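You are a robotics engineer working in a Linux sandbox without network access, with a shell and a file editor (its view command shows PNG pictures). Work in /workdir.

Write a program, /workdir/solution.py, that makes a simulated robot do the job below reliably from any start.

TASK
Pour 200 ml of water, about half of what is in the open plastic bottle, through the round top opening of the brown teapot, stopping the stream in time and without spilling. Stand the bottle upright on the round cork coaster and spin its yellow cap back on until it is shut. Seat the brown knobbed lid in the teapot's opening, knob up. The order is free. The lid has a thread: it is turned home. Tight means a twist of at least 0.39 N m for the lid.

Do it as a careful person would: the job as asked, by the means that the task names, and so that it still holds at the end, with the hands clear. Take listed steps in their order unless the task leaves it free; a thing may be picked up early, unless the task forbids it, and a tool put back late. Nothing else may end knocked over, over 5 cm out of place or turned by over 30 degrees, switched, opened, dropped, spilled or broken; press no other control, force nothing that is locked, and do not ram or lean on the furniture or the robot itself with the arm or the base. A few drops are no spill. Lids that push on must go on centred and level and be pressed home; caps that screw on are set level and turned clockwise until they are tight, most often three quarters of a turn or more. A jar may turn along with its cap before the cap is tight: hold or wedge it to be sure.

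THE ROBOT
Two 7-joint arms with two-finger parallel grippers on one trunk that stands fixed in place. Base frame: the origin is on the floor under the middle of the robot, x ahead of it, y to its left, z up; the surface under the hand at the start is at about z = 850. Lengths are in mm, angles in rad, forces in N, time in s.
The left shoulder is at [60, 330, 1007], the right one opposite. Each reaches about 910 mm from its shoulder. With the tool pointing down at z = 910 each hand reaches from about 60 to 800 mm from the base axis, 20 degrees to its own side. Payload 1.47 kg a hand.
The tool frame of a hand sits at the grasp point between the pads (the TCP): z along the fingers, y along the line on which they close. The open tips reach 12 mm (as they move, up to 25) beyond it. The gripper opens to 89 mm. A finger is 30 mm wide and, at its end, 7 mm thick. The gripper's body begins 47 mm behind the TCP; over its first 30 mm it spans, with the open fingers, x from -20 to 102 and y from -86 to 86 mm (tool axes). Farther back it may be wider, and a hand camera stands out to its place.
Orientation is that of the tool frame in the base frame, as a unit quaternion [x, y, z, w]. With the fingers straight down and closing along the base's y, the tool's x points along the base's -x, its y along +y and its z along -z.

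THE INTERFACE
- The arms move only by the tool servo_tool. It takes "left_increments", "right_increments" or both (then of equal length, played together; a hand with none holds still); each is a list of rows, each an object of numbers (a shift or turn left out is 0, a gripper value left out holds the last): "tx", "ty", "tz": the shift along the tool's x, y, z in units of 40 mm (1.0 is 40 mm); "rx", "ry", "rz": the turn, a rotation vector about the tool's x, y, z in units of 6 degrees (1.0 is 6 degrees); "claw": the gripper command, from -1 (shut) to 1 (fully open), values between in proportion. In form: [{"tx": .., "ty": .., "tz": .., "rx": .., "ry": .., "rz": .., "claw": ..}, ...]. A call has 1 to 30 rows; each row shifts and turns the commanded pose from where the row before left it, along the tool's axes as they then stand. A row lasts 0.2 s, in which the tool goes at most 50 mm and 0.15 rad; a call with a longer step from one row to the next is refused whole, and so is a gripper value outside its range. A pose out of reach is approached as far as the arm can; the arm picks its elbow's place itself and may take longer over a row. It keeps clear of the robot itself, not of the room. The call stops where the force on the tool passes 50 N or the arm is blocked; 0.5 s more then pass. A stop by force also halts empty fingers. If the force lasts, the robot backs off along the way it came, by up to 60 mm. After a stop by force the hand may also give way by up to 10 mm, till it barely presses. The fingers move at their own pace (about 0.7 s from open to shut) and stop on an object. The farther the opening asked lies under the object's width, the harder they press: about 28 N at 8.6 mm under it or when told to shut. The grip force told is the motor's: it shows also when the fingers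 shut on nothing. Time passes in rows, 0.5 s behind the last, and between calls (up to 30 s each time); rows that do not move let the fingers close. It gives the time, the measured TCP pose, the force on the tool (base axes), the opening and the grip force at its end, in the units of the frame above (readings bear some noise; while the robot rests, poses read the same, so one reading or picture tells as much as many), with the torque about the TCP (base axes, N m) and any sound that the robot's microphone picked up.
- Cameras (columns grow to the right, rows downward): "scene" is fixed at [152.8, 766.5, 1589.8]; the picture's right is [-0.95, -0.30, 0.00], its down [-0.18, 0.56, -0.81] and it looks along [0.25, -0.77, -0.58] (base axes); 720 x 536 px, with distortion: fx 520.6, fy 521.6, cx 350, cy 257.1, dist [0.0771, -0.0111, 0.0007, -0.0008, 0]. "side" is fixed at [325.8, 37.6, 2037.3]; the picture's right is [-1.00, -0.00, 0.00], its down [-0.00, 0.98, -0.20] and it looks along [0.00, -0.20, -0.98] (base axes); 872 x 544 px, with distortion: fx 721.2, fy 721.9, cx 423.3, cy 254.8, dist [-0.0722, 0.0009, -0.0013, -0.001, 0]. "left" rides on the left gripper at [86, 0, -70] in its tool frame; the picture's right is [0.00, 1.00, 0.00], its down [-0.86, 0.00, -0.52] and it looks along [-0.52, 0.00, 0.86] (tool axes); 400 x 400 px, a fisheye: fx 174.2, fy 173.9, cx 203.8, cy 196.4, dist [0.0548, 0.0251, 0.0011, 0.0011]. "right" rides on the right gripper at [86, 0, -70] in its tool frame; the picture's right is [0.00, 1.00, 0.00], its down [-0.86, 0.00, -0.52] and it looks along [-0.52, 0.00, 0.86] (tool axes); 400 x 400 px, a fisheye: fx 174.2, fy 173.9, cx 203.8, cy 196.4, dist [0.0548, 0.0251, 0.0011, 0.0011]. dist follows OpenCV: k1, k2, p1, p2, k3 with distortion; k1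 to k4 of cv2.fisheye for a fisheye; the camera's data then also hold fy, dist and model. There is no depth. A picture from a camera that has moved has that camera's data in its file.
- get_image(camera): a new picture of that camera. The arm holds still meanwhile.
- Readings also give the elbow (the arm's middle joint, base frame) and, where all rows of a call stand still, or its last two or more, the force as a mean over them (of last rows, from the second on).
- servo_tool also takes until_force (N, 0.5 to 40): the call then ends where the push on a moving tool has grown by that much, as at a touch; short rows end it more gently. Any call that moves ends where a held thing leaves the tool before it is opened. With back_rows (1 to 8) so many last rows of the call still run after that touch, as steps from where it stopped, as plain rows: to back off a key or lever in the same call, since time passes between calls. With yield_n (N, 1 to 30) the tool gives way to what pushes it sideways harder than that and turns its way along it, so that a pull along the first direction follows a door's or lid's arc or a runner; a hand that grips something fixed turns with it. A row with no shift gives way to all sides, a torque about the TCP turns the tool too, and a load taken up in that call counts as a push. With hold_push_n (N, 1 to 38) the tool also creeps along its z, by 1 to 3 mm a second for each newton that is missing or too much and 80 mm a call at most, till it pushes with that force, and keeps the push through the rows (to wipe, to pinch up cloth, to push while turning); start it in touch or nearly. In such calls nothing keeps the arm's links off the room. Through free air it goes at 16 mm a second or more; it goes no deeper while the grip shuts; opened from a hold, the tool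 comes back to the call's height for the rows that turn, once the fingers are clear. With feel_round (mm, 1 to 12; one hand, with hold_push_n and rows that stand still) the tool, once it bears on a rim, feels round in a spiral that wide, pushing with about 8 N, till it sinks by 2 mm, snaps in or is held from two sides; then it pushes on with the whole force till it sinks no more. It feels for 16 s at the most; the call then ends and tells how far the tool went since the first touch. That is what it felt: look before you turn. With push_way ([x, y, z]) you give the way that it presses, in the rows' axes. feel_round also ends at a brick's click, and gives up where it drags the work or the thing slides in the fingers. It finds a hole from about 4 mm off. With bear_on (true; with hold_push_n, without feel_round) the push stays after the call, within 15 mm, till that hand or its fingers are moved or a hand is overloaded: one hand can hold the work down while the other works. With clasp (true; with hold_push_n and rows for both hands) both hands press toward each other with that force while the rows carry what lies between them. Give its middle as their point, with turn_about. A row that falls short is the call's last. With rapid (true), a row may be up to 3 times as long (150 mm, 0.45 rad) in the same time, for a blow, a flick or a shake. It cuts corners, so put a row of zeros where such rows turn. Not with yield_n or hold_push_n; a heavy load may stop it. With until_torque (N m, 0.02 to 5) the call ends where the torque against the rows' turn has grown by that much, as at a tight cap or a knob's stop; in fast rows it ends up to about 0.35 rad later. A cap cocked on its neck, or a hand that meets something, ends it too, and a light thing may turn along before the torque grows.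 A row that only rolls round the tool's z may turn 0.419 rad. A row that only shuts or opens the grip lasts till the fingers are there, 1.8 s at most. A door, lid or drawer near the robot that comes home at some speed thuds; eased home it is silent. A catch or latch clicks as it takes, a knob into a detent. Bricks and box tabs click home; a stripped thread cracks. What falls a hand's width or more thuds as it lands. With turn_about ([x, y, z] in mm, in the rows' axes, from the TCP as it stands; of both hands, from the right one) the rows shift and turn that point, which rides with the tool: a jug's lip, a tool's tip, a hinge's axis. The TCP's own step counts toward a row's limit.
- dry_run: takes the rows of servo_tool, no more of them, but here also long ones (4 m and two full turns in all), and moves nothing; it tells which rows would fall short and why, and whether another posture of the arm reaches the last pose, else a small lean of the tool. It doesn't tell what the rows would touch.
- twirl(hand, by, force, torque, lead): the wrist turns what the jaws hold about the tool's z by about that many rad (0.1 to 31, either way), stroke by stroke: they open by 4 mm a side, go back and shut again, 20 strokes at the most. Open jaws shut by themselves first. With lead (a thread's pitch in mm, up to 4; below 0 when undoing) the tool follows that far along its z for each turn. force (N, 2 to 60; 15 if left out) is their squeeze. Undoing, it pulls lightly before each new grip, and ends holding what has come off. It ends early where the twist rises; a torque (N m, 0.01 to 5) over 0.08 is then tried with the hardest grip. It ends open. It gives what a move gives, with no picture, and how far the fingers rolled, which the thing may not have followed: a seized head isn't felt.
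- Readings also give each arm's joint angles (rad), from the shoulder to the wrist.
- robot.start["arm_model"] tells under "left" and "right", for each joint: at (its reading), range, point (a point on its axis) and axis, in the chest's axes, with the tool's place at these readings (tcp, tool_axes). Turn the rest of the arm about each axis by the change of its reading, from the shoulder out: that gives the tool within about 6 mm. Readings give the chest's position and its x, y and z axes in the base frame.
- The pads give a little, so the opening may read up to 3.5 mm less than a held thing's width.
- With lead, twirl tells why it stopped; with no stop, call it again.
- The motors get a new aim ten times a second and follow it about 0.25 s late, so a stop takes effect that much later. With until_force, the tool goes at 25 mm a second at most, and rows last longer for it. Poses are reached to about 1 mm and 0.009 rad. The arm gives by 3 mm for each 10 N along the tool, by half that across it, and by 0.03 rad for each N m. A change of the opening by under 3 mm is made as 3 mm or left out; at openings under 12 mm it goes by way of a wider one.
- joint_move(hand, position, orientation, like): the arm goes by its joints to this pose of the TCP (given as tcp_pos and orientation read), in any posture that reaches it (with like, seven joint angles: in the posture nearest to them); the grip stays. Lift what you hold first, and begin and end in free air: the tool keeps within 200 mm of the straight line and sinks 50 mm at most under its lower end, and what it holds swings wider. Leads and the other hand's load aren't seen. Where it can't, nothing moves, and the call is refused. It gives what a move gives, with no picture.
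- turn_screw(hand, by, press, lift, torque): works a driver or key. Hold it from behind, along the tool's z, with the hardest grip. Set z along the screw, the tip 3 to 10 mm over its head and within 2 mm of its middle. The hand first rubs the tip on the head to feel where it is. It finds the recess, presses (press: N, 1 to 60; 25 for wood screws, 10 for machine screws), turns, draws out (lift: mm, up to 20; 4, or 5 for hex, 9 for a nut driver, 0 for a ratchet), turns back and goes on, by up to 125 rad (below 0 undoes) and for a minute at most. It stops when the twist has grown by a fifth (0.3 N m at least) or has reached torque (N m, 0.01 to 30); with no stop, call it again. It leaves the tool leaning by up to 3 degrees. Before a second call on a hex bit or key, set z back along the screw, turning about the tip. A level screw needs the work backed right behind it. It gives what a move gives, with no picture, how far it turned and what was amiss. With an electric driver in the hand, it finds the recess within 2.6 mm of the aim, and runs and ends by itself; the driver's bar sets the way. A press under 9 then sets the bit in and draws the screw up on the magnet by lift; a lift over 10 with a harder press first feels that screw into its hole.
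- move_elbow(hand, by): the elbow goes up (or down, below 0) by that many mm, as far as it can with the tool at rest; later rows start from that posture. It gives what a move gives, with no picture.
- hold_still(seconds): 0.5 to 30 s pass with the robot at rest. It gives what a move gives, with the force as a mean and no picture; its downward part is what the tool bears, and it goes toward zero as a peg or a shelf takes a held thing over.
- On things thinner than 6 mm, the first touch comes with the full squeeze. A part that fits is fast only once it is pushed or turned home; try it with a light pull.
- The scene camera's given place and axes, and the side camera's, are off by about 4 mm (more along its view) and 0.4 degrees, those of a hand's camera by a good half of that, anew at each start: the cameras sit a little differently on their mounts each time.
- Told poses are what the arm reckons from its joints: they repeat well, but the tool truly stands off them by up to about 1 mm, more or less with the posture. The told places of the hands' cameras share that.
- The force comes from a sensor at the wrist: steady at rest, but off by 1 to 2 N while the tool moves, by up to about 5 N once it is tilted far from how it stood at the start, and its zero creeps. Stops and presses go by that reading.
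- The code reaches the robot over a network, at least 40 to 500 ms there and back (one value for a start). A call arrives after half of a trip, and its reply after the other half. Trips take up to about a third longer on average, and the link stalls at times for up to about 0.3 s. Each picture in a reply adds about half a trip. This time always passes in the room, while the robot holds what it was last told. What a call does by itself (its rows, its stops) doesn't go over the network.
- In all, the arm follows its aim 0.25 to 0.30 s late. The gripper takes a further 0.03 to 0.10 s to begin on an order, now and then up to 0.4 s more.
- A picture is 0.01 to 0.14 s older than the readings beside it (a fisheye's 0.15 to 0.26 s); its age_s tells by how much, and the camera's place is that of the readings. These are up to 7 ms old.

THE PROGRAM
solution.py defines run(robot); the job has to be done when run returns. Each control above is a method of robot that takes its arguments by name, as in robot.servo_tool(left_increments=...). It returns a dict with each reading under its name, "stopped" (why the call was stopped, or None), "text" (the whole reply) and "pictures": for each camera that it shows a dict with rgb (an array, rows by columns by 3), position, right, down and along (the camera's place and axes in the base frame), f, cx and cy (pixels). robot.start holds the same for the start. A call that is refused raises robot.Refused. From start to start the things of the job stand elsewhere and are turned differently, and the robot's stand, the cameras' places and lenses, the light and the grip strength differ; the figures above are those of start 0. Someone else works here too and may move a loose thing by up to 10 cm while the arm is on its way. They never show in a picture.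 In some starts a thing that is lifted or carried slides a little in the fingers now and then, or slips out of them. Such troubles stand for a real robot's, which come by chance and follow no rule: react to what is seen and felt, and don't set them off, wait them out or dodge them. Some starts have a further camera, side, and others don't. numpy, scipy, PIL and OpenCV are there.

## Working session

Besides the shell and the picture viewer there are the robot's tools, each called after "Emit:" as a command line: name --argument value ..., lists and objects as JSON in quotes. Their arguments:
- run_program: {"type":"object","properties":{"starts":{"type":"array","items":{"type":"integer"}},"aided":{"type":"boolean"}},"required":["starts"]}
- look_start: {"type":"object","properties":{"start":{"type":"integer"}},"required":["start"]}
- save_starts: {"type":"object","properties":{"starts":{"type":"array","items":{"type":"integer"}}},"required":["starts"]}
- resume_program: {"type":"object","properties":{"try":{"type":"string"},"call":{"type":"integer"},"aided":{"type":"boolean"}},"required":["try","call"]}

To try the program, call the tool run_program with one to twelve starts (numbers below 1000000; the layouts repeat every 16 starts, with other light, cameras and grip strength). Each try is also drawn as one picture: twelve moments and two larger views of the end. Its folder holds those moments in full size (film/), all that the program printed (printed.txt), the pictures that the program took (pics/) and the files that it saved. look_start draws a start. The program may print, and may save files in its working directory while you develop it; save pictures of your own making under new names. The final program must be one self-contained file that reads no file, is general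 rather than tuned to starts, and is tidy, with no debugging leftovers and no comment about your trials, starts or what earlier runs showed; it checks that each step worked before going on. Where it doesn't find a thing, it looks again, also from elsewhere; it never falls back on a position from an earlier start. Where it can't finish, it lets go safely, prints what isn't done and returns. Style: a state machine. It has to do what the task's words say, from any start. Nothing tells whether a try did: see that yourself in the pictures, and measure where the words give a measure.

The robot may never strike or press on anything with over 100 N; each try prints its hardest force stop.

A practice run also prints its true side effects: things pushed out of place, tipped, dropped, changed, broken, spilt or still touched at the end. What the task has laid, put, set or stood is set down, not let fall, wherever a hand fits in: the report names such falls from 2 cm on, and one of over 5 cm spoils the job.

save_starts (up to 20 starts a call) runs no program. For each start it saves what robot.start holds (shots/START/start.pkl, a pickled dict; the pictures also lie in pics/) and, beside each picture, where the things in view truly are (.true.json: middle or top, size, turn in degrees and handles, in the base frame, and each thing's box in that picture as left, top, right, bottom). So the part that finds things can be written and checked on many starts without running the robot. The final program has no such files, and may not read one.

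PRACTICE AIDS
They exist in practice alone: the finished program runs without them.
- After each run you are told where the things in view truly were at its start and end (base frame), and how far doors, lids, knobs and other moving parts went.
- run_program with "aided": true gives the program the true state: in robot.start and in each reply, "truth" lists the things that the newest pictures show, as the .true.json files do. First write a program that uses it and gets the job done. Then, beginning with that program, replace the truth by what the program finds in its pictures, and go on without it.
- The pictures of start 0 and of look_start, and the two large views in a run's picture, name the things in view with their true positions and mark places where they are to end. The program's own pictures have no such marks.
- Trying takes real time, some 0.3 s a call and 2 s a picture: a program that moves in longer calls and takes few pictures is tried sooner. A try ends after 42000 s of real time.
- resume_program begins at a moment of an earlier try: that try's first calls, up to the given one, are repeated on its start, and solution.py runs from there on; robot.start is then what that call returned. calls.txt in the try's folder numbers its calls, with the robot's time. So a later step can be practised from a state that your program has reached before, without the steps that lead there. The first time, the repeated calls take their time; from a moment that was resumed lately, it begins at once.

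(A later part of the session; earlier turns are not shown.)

View /workdir/v/h.png

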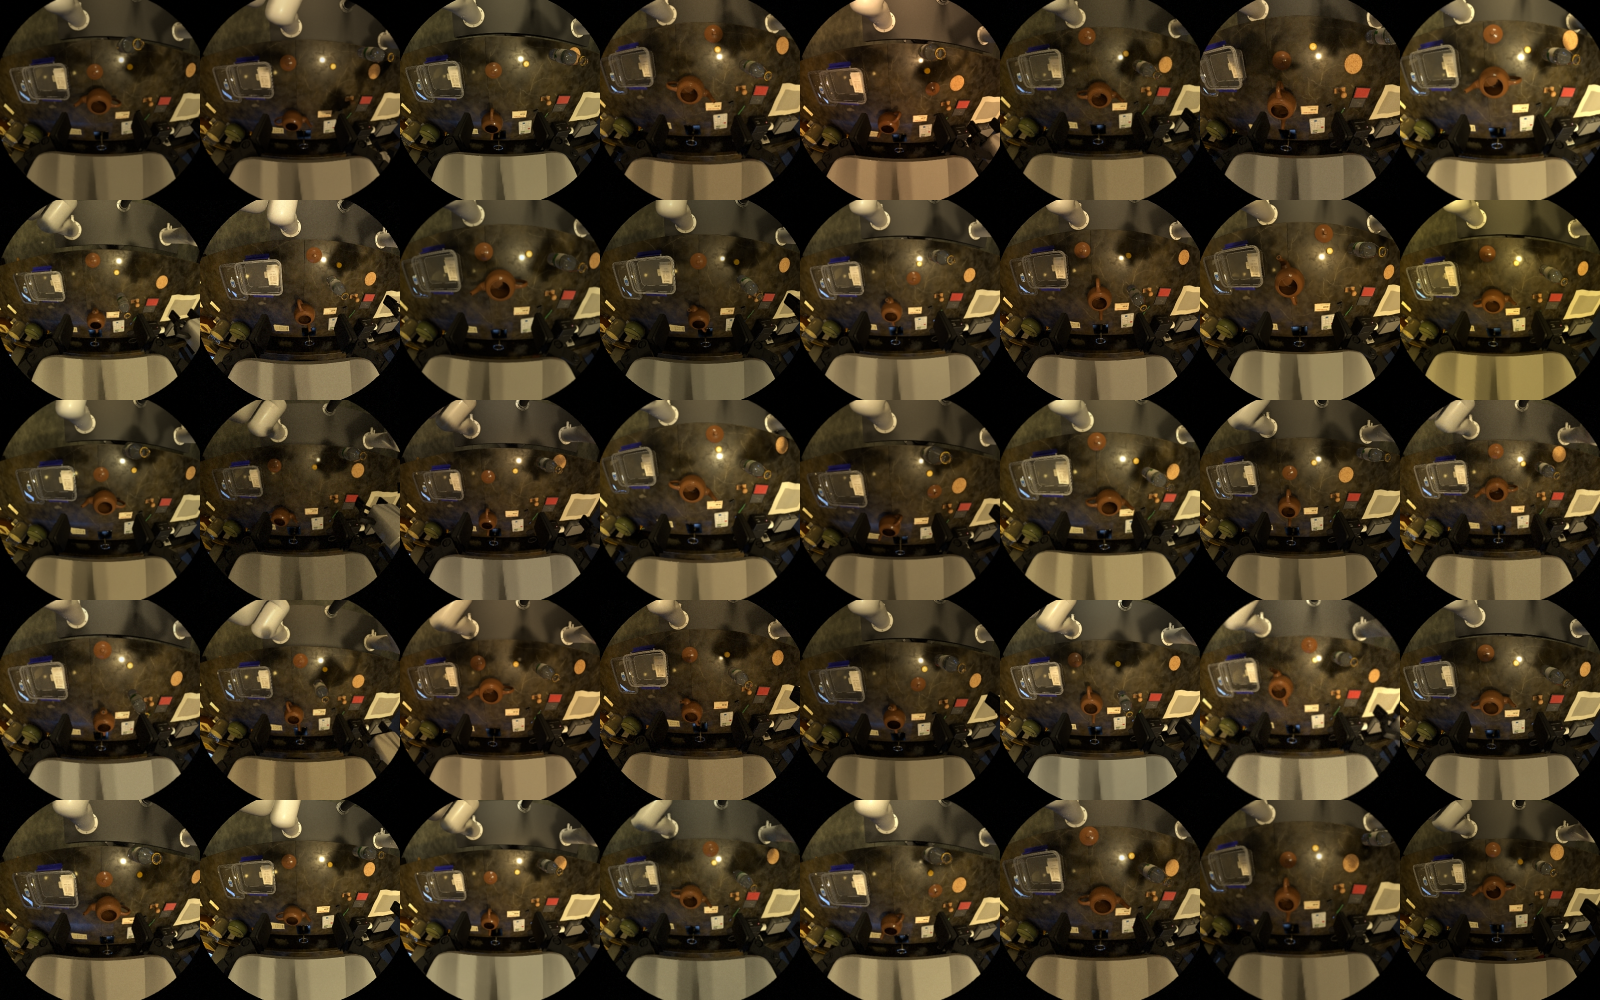

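```bash
cd /workdir && python3 -c "import matplotlib" ; cat > dev/cam0.py <<'EOF'
import numpy as np, cv2, pickle, json, glob
def project(p,X):
    c=(np.asarray(X,float)-p['position'])@np.array([p['right'],p['down'],p['along']]).T
    k=p['dist']
    if p['model']=='fisheye':
        r=np.hypot(c[...,0],c[...,1])+1e-9; t=np.arctan2(r,c[...,2]); t2=t*t
        s=t*(1+t2*(k[0]+t2*(k[1]+t2*(k[2]+t2*k[3]))))/r; x,y=c[...,0]*s,c[...,1]*s
    else:
        x,y=c[...,0]/c[...,2],c[...,1]/c[...,2]; r2=x*x+y*y; s=1+r2*(k[0]+r2*(k[1]+r2*k[4]))
        x,y=x*s+2*k[2]*x*y+k[3]*(r2+2*x*x),y*s+k[2]*(r2+2*y*y)+2*k[3]*x*y
    return np.stack([p['f']*x+p['cx'],p['fy']*y+p['cy']],-1)
def unproject(p,uv):
    uv=np.asarray(uv,float).reshape(-1,1,2); K=np.array([[p['f'],0,p['cx']],[0,p['fy'],p['cy']],[0,0,1]])
    n=(cv2.fisheye.undistortPoints(uv,K,np.array(p['dist'])) if p['model']=='fisheye' else cv2.undistortPoints(uv,K,np.array(p['dist']))).reshape(-1,2)
    return np.c_[n,np.ones(len(n))]@np.array([p['right'],p['down'],p['along']])
def truth(s):
    th={}
    for f in glob.glob(f'/workdir/shots/{s%16}/pics/*.true.json')+glob.glob(f'/workdir/shots/{s%16+112}/pics/*.true.json'):
        for t in json.load(open(f))['things']: th[t['name']]=t
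    return th
STARTS=list(range(16))+list(range(100,140))
EOF
cat > dev/t4.py <<'EOF'
exec(open('dev/cam0.py').read())
np.set_printoptions(precision=2,suppress=True,linewidth=200)
S={}
rng=np.random.default_rng(0)
for s in STARTS:
    d=pickle.load(open(f'shots/{s}/start.pkl','rb')); T=truth(s)
    for cam in ['left','right']:
        p=d['pictures'][cam]; im=cv2.GaussianBlur(p['rgb'].astype(np.float32),(0,0),.6)
        white=np.median(im[335:385,130:270].reshape(-1,3),0)
        def samp(X):
            uv=project(p,X); ok=(np.hypot(*(uv-200).T)<190)&(uv[:,1]<240)&(uv.min(1)>2)
            uv=uv[ok].round().astype(int); return im[uv[:,1],uv[:,0]]
        def disc(c,r0,r1,z,n=60):
            a=rng.uniform(0,6.3,n); r=rng.uniform(r0,r1,n); return np.c_[c[0]+r*np.cos(a),c[1]+r*np.sin(a),np.full(n,z)]
        tb=samp(np.c_[rng.uniform(200,600,400),rng.uniform(-350,400,400),np.full(400,850)])
        tm=np.median(tb,0)
        S.setdefault('white',[]).append(np.r_[np.log(white[0]/white[1]),np.log(white[1]/white[2]),np.log(white[1])][None])
        for n,X in dict(cap=disc(T['lid']['centre'],0,8,863,10),lid=disc(T['teapot lid']['centre'],12,32,868),pot=disc(T['teapot']['centre'],52,58,945),coaster=disc(T['coaster']['centre'],0,35,856),stamp=disc(T['rubber stamp']['centre'],0,6,915,10),table=None).items():
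            c=tb if X is None else samp(X)
            if not len(c): continue
            for ref,nm in ((white,'w'),(tm,'t')):
                L=np.log((c+3)/(ref+3)); S.setdefault(nm+' '+n,[]).append(np.c_[L[:,0]-L[:,1],L[:,1]-L[:,2],L[:,1]])
for k in sorted(S):
    a=np.vstack(S[k]); print('%10s'%k,'r/g',np.percentile(a[:,0],[2,10,50,90,98]),'g/b',np.percentile(a[:,1],[2,10,50,90,98]),'g',np.percentile(a[:,2],[2,10,50,90,98]))
p=pickle.load(open('shots/0/start.pkl','rb'))['pictures']['side']; r=unproject(p,[659,385])[0]; print(p['position']+r*(745-p['position'][2])/r[2])
EOF
python3 dev/t4.py
```

```text
Traceback (most recent call last):
  File "<string>", line 1, in <module>
    import matplotlib
ModuleNotFoundError: No module named 'matplotlib'
Traceback (most recent call last):
  File "/workdir/dev/t4.py", line 18, in <module>
    for n,X in dict(cap=disc(T['lid']['centre'],0,8,863,10),lid=disc(T['teapot lid']['centre'],12,32,868),pot=disc(T['teapot']['centre'],52,58,945),coaster=disc(T['coaster']['centre'],0,35,856),stamp=disc(T['rubber stamp']['centre'],0,6,915,10),table=None).items():
                                                                                                                                                                                                             ~^^^^^^^^^^^^^^^^
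KeyError: 'rubber stamp'
```

```bash
cd /workdir && sed -i "s/disc(T\['rubber stamp'\]\['centre'\]/disc(np.array(T['lid']['centre'])+[200,150,0]/" dev/t4.py && sed -i "s/for f in glob.glob(f'\/workdir\/shots\/{s%16}\/pics\/\*.true.json')+glob.glob(f'\/workdir\/shots\/{s%16+112}\/pics\/\*.true.json'):/for f in [f for k in STARTS if k%16==s%16 for f in glob.glob(f'\/workdir\/shots\/{k}\/pics\/*.true.json')]:/" dev/cam0.py && python3 dev/t4.py
```

```text
     t cap r/g [-0.25 -0.16  0.04  0.12  0.15] g/b [-0.19 -0.08  0.77  1.81  2.19] g [0.46 0.61 1.3  1.51 1.6 ]
 t coaster r/g [-0.    0.08  0.1   0.13  0.15] g/b [-0.02  0.06  0.12  0.18  0.21] g [0.32 0.73 1.07 1.18 1.23]
     t lid r/g [0.06 0.2  0.28 0.32 0.34] g/b [-0.21  0.04  0.26  0.4   0.52] g [-0.46 -0.16  0.25  0.45  0.78]
     t pot r/g [0.15 0.21 0.28 0.33 0.78] g/b [-0.08  0.07  0.3   0.45  0.57] g [-1.9  -0.28  0.14  0.29  0.4 ]
   t stamp r/g [0.08 0.09 0.12 0.14 0.16] g/b [-0.03  0.01  0.07  0.12  0.16] g [0.76 0.87 0.99 1.08 1.12]
   t table r/g [-0.12 -0.08 -0.01  0.19  0.63] g/b [-0.32 -0.2  -0.01  0.27  0.55] g [-0.91 -0.49  0.    0.44  1.08]
     w cap r/g [-0.12 -0.03  0.15  0.23  0.25] g/b [0.1  0.21 1.07 2.1  2.46] g [-0.42 -0.25  0.39  0.66  0.73]
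 w coaster r/g [0.12 0.18 0.22 0.26 0.29] g/b [0.29 0.34 0.4  0.47 0.51] g [-0.52 -0.18  0.18  0.3   0.35]
     w lid r/g [0.18 0.32 0.39 0.44 0.47] g/b [0.08 0.32 0.54 0.68 0.82] g [-1.35 -1.05 -0.63 -0.42 -0.1 ]
     w pot r/g [0.26 0.32 0.39 0.46 0.87] g/b [0.19 0.34 0.58 0.74 0.86] g [-2.79 -1.16 -0.74 -0.59 -0.47]
   w stamp r/g [0.18 0.2  0.23 0.27 0.29] g/b [0.26 0.29 0.34 0.41 0.45] g [-0.13 -0.    0.11  0.19  0.24]
   w table r/g [-0.02  0.03  0.1   0.3   0.74] g/b [-0.04  0.08  0.28  0.55  0.82] g [-1.79 -1.38 -0.88 -0.44  0.19]
     white r/g [0.08 0.1  0.15 0.19 0.24] g/b [0.28 0.32 0.38 0.43 0.48] g [4.56 4.61 4.74 4.89 4.99]
[-94.65   4.08 745.  ]
```

```bash
cd /workdir && cat > dev/t5.py <<'EOF'
exec(open('dev/cam0.py').read())
def ortho(p,o,u,v,ur,vr,k,grid=10):
    U,V=np.meshgrid(np.arange(ur[0],ur[1],1/k),np.arange(vr[1],vr[0],-1/k))
    uv=project(p,o+U[...,None]*u+V[...,None]*v).astype(np.float32)
    im=cv2.remap(p['rgb'][:,:,::-1].copy(),uv[...,0],uv[...,1],cv2.INTER_CUBIC); im=(255*(im/255.)**.7).astype(np.uint8)
    for a in range(int(np.ceil(ur[0]/grid))*grid,ur[1],grid):
        for b in range(int(np.ceil(vr[0]/grid))*grid,vr[1],grid):
            cv2.circle(im,(int((a-ur[0])*k),int((vr[1]-b)*k)),1,(255,255,0) if a and b%50 else (0,0,255),-1)
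    return im
L=lambda f: pickle.load(open(f,'rb'))[0]
Z=np.array([0,0,1.]); ims=[]
for f,ur,vr,k in [('b_pre',(-45,45),(-10,230),3.5),('b_at',(-25,25),(160,230),12)]:
    p=L(f'runs/004_start3/{f}.pkl'); o=np.array([360,66,850.]); d=o-p['position']; u=np.cross(d,Z); u/=np.linalg.norm(u)
    ims.append(ortho(p,o,u,Z,ur,vr,k))
p=L('runs/002_start3/pot_top.pkl')
ims.append(ortho(p,np.array([536.4,-227.5,969]),np.array([0,1.,0]),np.array([-1.,0,0]),(-70,70),(-70,140),4))
cv2.imwrite('v/m.png',np.hstack([i[:840] for i in ims]))
EOF
python3 dev/t5.py
```

```text
(no output)
```

View /workdir/v/m.png

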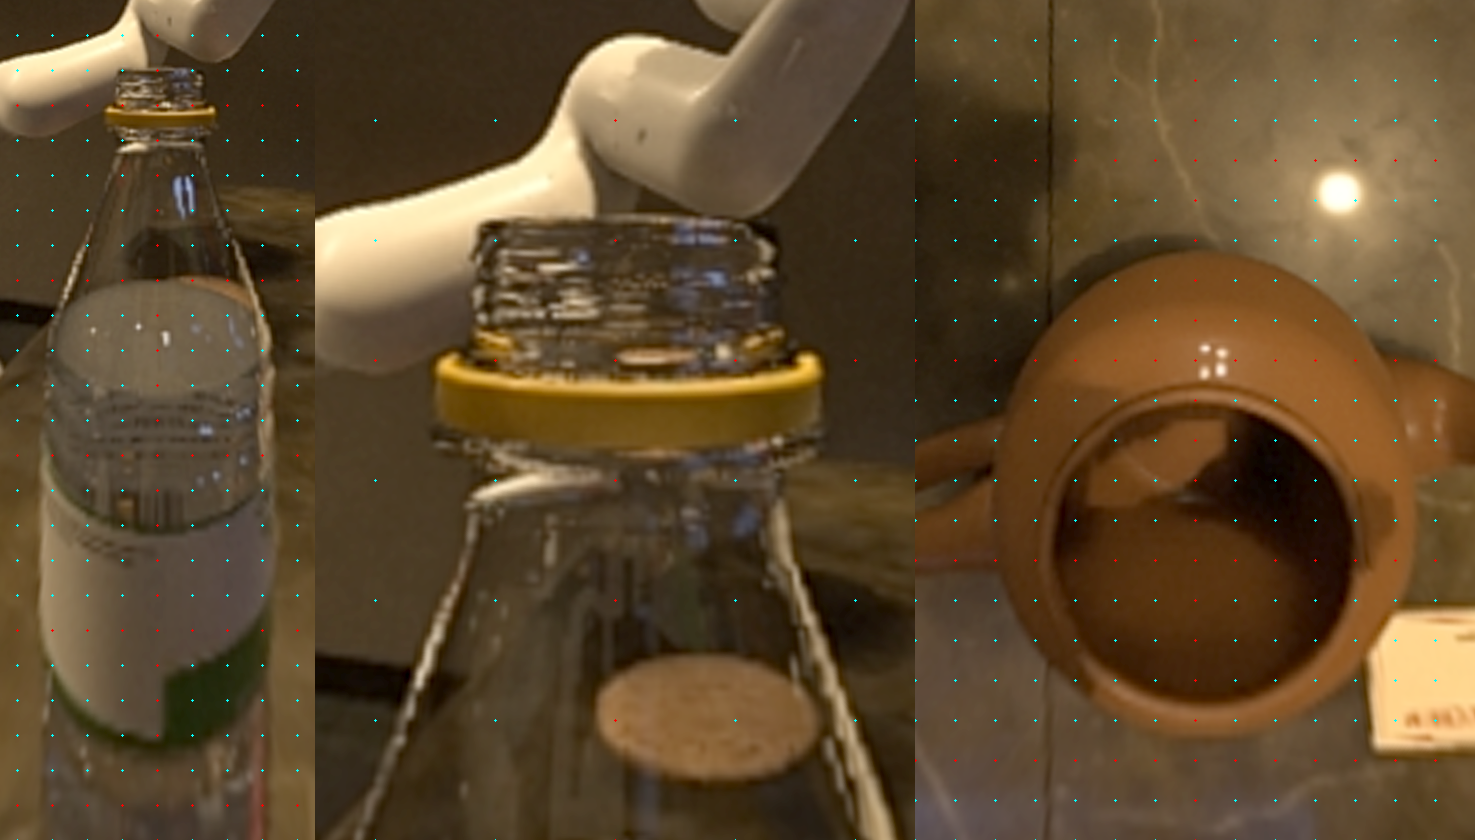

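```bash
mkdir -p /workdir/src && cd /workdir && cat > src/a_arm.py <<'EOF'
"""Pour 200 ml from the bottle into the teapot, seat the teapot's lid, cap the bottle on the coaster.

The right hand pours, stands the bottle down, seats the lid and steadies the bottle; the left
hand screws the cap on. Lengths are in mm, angles in rad. A pose is (x, y, z, yaw, roll) of a
hand that is in one of two stances: pointing down, or pointing sideways along its yaw.
"""
import cv2
import numpy as np
from scipy.spatial.transform import Rotation

TABLE = 850.0
CLUTTER = TABLE + 85            # the arms stay above this, whatever lies about
HIGH = TABLE + 340              # postures are changed at this height

BOTTLE_HEIGHT, BOTTLE_RADIUS, LIP_RADIUS, RING_HEIGHT = 213.0, 32.0, 11.0, 197.5
RIM = TABLE + 119               # top of the teapot
COASTER_HEIGHT, COASTER_RADIUS = 6.0, 50.0

PITCH = np.radians(5)           # the sideways hand dips a little, which lifts its wrist
DOWN = np.diag([1.0, -1.0, -1.0])
SIDEWAYS = Rotation.from_rotvec([0, PITCH, 0]).as_matrix() @ np.array([[0, 0, 1], [0, -1, 0], [1, 0, 0.0]])
OTHER = {"left": "right", "right": "left"}


class Setback(Exception):
    """A step did not work out."""


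def heading(yaw):
    return np.stack([np.cos(yaw), np.sin(yaw), np.zeros_like(yaw)], -1)


def pose(xy, z, yaw, roll=0.0, ahead=0.0):
    """Poses (broadcast over all arguments), moved `ahead` along their yaw."""
    xy = np.asarray(xy, float)
    parts = xy[..., 0] + ahead * np.cos(yaw), xy[..., 1] + ahead * np.sin(yaw), z, yaw, roll
    return np.stack(np.broadcast_arrays(*parts), -1)


def orientation(poses, stance):
    return Rotation.from_euler("ZX", poses[..., 3:]).as_matrix() @ stance


def distance(a, b):
    return float(np.linalg.norm(np.subtract(a[:2], b[:2])))


# ------------------------------------------------------------------------------- arm model

# Balls (x, y, z, radius) that cover the wrist and the gripper, in the tool's frame.
HAND_BALLS = np.array(
    [[0, 0, -246, 44], [0, 0, -200, 42], [0, 0, -150, 40], [50, 0, -100, 20], [80, 0, -82, 26]]
    + [[0, side * y, z, r] for y, z, r in ((22, -110, 32), (28, -70, 24), (60, -45, 20), (45, 0, 17))
       for side in (-1, 1)], float)
LINK_RADII = np.array([60, 60, 58, 54, 54, 54, 50, 48, 50, 44, 44.0])
MAST_BALLS = np.array([[-95, 0, z, 45] for z in range(800, 1500, 60)] + [[-60, 0, 1500, 90]], float)


def least_gap(centres, radii, balls):
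    """For each set of centres, the least gap to any of the balls."""
    apart = np.linalg.norm(centres[:, :, None] - balls[..., :3], axis=-1)
    return (apart - radii[:, None] - balls[..., 3]).min(axis=(1, 2))


class Room:
    """What a moving arm keeps clear of, and what it carries (balls in the tool's frame)."""

    def __init__(self, things, other_arm, hand_floor, load):
        self.things, self.other_arm, self.hand_floor, self.load = things, other_arm, hand_floor, load


class Arm:
    """Kinematics and clearances of one arm, for many postures at once."""

    def __init__(self, start, hand):
        model = start["arm_model"][hand]
        origin, axes = np.array(start["chest position"]), np.array(start["chest axes"])
        self.at = np.array(model["at"])
        self.low, self.high = np.array(model["range"]).T
        self.point = np.array(model["point"]) @ axes + origin
        self.axis = np.array(model["axis"]) @ axes
        self.axis /= np.linalg.norm(self.axis, axis=1, keepdims=True)
        self.tcp = np.array(model["tcp"]) @ axes + origin
        self.tool = Rotation.from_matrix((np.array(model["tool_axes"]) @ axes).T).as_matrix()
        self.cross = np.cross(np.eye(3), self.axis[:, None])
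        column = [[*self.point[0, :2], self.point[0, 2] - drop, 66] for drop in (20, 90, 160, 230)]
        self.stand = np.vstack([column, MAST_BALLS])

    def forward(self, joints):
        """The tool's place and axes, and each joint's point and axis."""
        change = np.atleast_2d(joints) - self.at
        sin, versin = np.sin(change)[..., None, None], 1 - np.cos(change)[..., None, None]
        turn, shift = np.tile(np.eye(3), (len(change), 1, 1)), np.zeros((len(change), 3))
        points, axes = np.empty((2, len(change), 7, 3))
        for j, cross in enumerate(self.cross):
            points[:, j], axes[:, j] = turn @ self.point[j] + shift, turn @ self.axis[j]
            turn = turn @ (np.eye(3) + sin[:, j] * cross + versin[:, j] * (cross @ cross))
            shift = points[:, j] - turn @ self.point[j]
        return turn @ self.tcp + shift, turn @ self.tool, points, axes

    @staticmethod
    def jacobian(tcp, points, axes):
        return np.concatenate([np.cross(axes, tcp[:, None] - points) / 200, axes], axis=2)

    def solve(self, joints, places, turns, steps):
        """Move the joints as little as may be toward the poses, as the servo does."""
        for _ in range(steps):
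            tcp, tool, points, axes = self.forward(joints)
            twist = Rotation.from_matrix(turns @ tool.transpose(0, 2, 1)).as_rotvec()
            error = np.hstack([(places - tcp) / 200, twist])
            jac = self.jacobian(tcp, points, axes)
            square = jac.transpose(0, 2, 1) @ jac + 1e-3 * np.eye(6)
            step = (jac @ np.linalg.solve(square, error[..., None]))[..., 0]
            step /= np.maximum(1, 2 * np.abs(step).max(axis=1, keepdims=True))
            joints = np.clip(joints + step, self.low, self.high)
        return joints, np.linalg.norm(error, axis=1) < 0.01

    def balls(self, joints, load=None):
        """Centres and radii of balls that cover the arm, from the shoulder to what it holds."""
        tcp, tool, points, axes = self.forward(joints)
        shoulder, elbow, wrist = points[:, 1], points[:, 3], points[:, 4]
        upper = points[:, 2] - shoulder
        fore = axes[:, 4] * np.sign(np.sum(axes[:, 4] * (wrist - elbow), axis=1, keepdims=True))
        links = [shoulder + 55 * axes[:, 1], shoulder - 55 * axes[:, 1],
                 shoulder + 0.35 * upper, shoulder + 0.7 * upper,
                 elbow + 45 * axes[:, 3], elbow - 45 * axes[:, 3],
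                 wrist - 255 * fore, wrist - 170 * fore, wrist - 85 * fore,
                 wrist + 38 * axes[:, 5], wrist - 38 * axes[:, 5]]
        riding = HAND_BALLS if load is None else np.vstack([HAND_BALLS, load])
        hand = tcp[:, None] + riding[:, :3] @ tool.transpose(0, 2, 1)
        return np.hstack([np.stack(links, 1), hand]), np.concatenate([LINK_RADII, riding[:, 3]])

    def strain(self, joints, room):
        """How near each posture is to trouble: 0 with room to spare, infinite if it won't do."""
        centres, radii = self.balls(joints, room.load)
        fingers = len(LINK_RADII) + len(HAND_BALLS)
        under = centres[..., 2] - radii - 85 * (centres[..., 0] > 700)
        tcp, _, points, axes = self.forward(joints)
        jac = self.jacobian(tcp, points, axes)
        ease = np.sqrt(np.abs(np.linalg.eigvalsh(jac.transpose(0, 2, 1) @ jac)[:, 0]))

        def own_gap(these, those):
            balls = np.dstack([centres[:, those], np.tile(radii[those], (len(centres), 1))])
            return least_gap(centres[:, these], radii[these], balls[:, None])

        margins_and_comforts = (
            (under[:, 4:11].min(1) - CLUTTER, 40),
            (under[:, 11:fingers].min(1) - room.hand_floor, 15),
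            (least_gap(centres[:, 4:14], radii[4:14], room.things) - 10, 60),
            (least_gap(centres[:, 14:], radii[14:], room.things) - 3, 30),
            (least_gap(centres, radii, room.other_arm) - 10, 80),
            (least_gap(centres[:, 6:], radii[6:], self.stand) - 5, 50),
            (own_gap(slice(9, None), slice(0, 4)), 40),
            (own_gap(slice(14, None), slice(4, 8)), 40),
            (np.minimum(joints - self.low, self.high - joints).min(1) - 0.08, 0.35),
            (ease - 0.09, 0.15))
        return sum(np.where(margin < 0, np.inf, np.maximum(0, 1 - margin / comfort) ** 2)
                   for margin, comfort in margins_and_comforts)

    def follow(self, joints, route, stance, room):
        """Play variants of a route (a list of poses); the end postures and the worst strains."""
        route = np.stack(np.broadcast_arrays(np.zeros((len(joints), 5)), *route)[1:])
        joints, worst = joints.copy(), np.zeros(len(joints))
        for begin, end in zip(route, route[1:]):
            steps = max(1, int(np.ceil(np.abs((end - begin) / [45, 45, 45, 0.25, 0.25]).max())))
            for share in np.linspace(0, 1, steps + 1)[1:]:
                live = np.isfinite(worst)
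                if not live.any():
                    return joints, worst
                poses = (begin + share * (end - begin))[live]
                joints[live], there = self.solve(joints[live], poses[:, :3], orientation(poses, stance), 3)
                strain = np.where(there, self.strain(joints[live], room), np.inf)
                worst[live] = np.maximum(worst[live], strain)
        return joints, worst

    def postures(self, joints, poses, stance, room, tries=30):
        """Fit postures for each of the poses: their joints, and the pose that each is for."""
        which = np.repeat(np.arange(len(poses)), tries)
        spread = np.random.default_rng(0).uniform(-1, 1, (len(which), 7))
        seeds = spread * [2.5, 0.9, 2.5, 0.8, 2.8, 1.0, 2.7] + [0, 0, 0, 2, 0, 1.3, 0]
        seeds[::tries] = joints
        seeds[1::tries, :6] = joints[:6]
        found, there = self.solve(seeds, poses[which, :3], orientation(poses[which], stance), 35)
        fit = there & np.isfinite(self.strain(found, room))
        return found[fit], which[fit]

    def swing_strain(self, joints, goals, room):
        """The cost of going to each goal by the joints alone."""
        worst = np.zeros(len(goals))
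        for share in np.linspace(0, 1, 16)[1:]:
            centres, radii = self.balls(joints + share * (goals - joints))
            least = np.min([(centres[:, 4:, 2] - radii[4:]).min(1) - CLUTTER - 60,
                            least_gap(centres[:, 4:], radii[4:], room.things) - 20,
                            least_gap(centres, radii, room.other_arm) - 10,
                            least_gap(centres[:, 6:], radii[6:], self.stand)], axis=0)
            worst = np.maximum(worst, np.where(least < 0, np.inf, np.maximum(0, 1 - least / 60) ** 2))
        return worst + 0.06 * np.linalg.norm((goals - joints) * [1.5, 2, 1.5, 1, 1, 1, 0.4], axis=1)


EOF
cat > src/c_rig.py <<'EOF'
# ----------------------------------------------------------------------------------- robot

class Rig:
    """The robot's controls, with its latest readings and the pose that each hand was sent to."""

    def __init__(self, robot):
        self.robot = robot
        self.now = dict(robot.start)
        self.arms = {hand: Arm(robot.start, hand) for hand in OTHER}
        self.stance = {hand: DOWN for hand in OTHER}
        self.aim = {}
        for hand in OTHER:
            camera_side = self.turn(hand)[:, 0]
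            self.aim[hand] = np.append(self.place(hand), [np.arctan2(camera_side[1], camera_side[0]), 0])

    def call(self, control, **arguments):
        reply = getattr(self.robot, control)(**arguments)
        self.now.update(reply)
        return reply

    def place(self, hand):
        return np.array(self.now[hand + "_tcp_pos"])

    def turn(self, hand):
        return Rotation.from_quat(self.now[hand + "_orientation"]).as_matrix()

    def joints(self, hand):
        return np.array(self.now[hand + "_joint angles"])

    def gap(self, hand):
        return self.now[hand + "_finger_gap"]

    def balls(self, hand):
        centres, radii = self.arms[hand].balls(self.joints(hand))
        return np.column_stack([centres[0], radii])

    def jaws(self, hand, opening):
        claw = float(np.clip(2 * opening / 89 - 1, -1, 1))
        self.call("servo_tool", **{hand + "_increments": [{"claw": claw}]})

    def weigh(self, hand, seconds):
        """The hand's mean load (N, downward) over a rest, and the middle of that time."""
        reply = self.call("hold_still", seconds=seconds)
        return -reply[hand + "_mean force"][2], reply["clock"] - seconds / 2

    def glide(self, hand, poses, **options):
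        """Go through the poses, a row each. Tells why the arm stopped early, if it did."""
        poses = np.asarray(poses)
        places = np.vstack([self.place(hand), poses[:, :3]])
        turns = np.vstack([[self.turn(hand)], orientation(poses, self.stance[hand])])
        shifts = np.einsum("nij,ni->nj", turns[:-1], np.diff(places, axis=0)) / 40
        twists = Rotation.from_matrix(turns[:-1].transpose(0, 2, 1) @ turns[1:]).as_rotvec() / np.radians(6)
        rows = [dict(zip(("tx", "ty", "tz", "rx", "ry", "rz"), row))
                for row in np.hstack([shifts, twists]).tolist()]
        for first in range(0, len(rows), 30):
            reply = self.call("servo_tool", **{hand + "_increments": rows[first:first + 30]}, **options)
            if reply["stopped"]:
                break
        self.aim[hand] = poses[-1]
        if reply["stopped"] or self.miss(hand) > 5:
            self.aim[hand] = self.nearest_pose(hand, poses)
            return reply["stopped"] or "the %s hand fell short of its aim" % hand
        return None

    def miss(self, hand):
        """How far the hand is from its aim, in mm, with 0.01 rad counted as 1 mm."""
        aim = self.aim[hand]
        twist = Rotation.from_matrix(self.turn(hand).T @ orientation(aim, self.stance[hand]))
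        return max(np.linalg.norm(self.place(hand) - aim[:3]), 100 * twist.magnitude())

    def nearest_pose(self, hand, poses):
        """Where the hand stands, with its yaw counted on the same round as the nearest of the poses."""
        near = poses[np.argmin(np.linalg.norm(poses[:, :3] - self.place(hand), axis=1))]
        yaw, _, roll = Rotation.from_matrix(self.turn(hand) @ self.stance[hand].T).as_euler("ZYX")
        return np.append(self.place(hand), [near[3] + (yaw - near[3] + np.pi) % (2 * np.pi) - np.pi, roll])

    def line(self, hand, goal, step):
        """Poses along the straight way to the goal, easing in and out."""
        way = goal - self.aim[hand]
        rows = max(np.linalg.norm(way[:3]) / step, np.linalg.norm(way[3:]) / min(0.12, step / 250))
        pace = np.ones(int(np.ceil(rows)) + 1)
        pace[[0, -1]] = 0.5
        return self.aim[hand] + np.cumsum(pace)[:, None] / pace.sum() * way

    def move(self, hand, *route, step=35):
        for goal in route:
            stopped = self.glide(hand, self.line(hand, goal, step))
            if stopped:
                raise Setback(stopped)

    def settle(self, hand, goal):
        """Move, then take out what error is left."""
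        self.move(hand, goal, step=15)
        for _ in range(3):
            if self.miss(hand) > 0.5:
                self.move(hand, goal)

    def touch_down(self, hand, lowest, force):
        """Sink till the hand bears with that force, or to the lowest height; the height reached."""
        goal = pose(self.aim[hand][:2], lowest, *self.aim[hand][3:])
        self.glide(hand, self.line(hand, goal, 1.5), until_force=force)
        return self.place(hand)[2]

    def swing(self, hand, goal, stance, like):
        """Go to a pose by the joints, in the posture given. Tells whether the arm took the order."""
        quaternion = Rotation.from_matrix(orientation(goal, stance)).as_quat()
        try:
            self.call("joint_move", hand=hand, position=goal[:3].tolist(),
                      orientation=quaternion.tolist(), like=like.tolist())
        except self.robot.Refused:
            return False
        self.stance[hand], self.aim[hand] = stance, goal
        if self.miss(hand) > 8:
            self.aim[hand] = self.nearest_pose(hand, goal[None])
            raise Setback("the %s arm did not get to its new posture" % hand)
        return True


EOF
cat > dev/t6.py <<'EOF'
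import numpy as np
# equilibrium volume against tilt for the measured bottle outline
z=np.arange(0.25,213,0.5); r=np.interp(z,[0,4,10,126,134,145,165,180,188,213],[24,29,31.5,31.5,30.5,27.5,20,14.5,11,11])
def vol(th):
    s=(11*-np.sin(th)+(213-z)*np.cos(th))/np.sin(th); u=np.clip(s/r,-1,1)
    return (r*r*(np.pi/2+np.arcsin(u)+u*np.sqrt(1-u*u))).sum()*.5/1000
print([(d,round(vol(np.radians(d)))) for d in [20,40,50,55,60,65,68,70,72,74,76,78,80,82,84,86,88,90,92,94,96]])
EOF
python3 dev/t6.py
```

```text
[(20, 503), (40, 501), (50, 499), (55, 498), (60, 495), (65, 487), (68, 477), (70, 468), (72, 457), (74, 442), (76, 423), (78, 396), (80, 360), (82, 318), (84, 272), (86, 225), (88, 178), (90, 133), (92, 91), (94, 54), (96, 27)]
```

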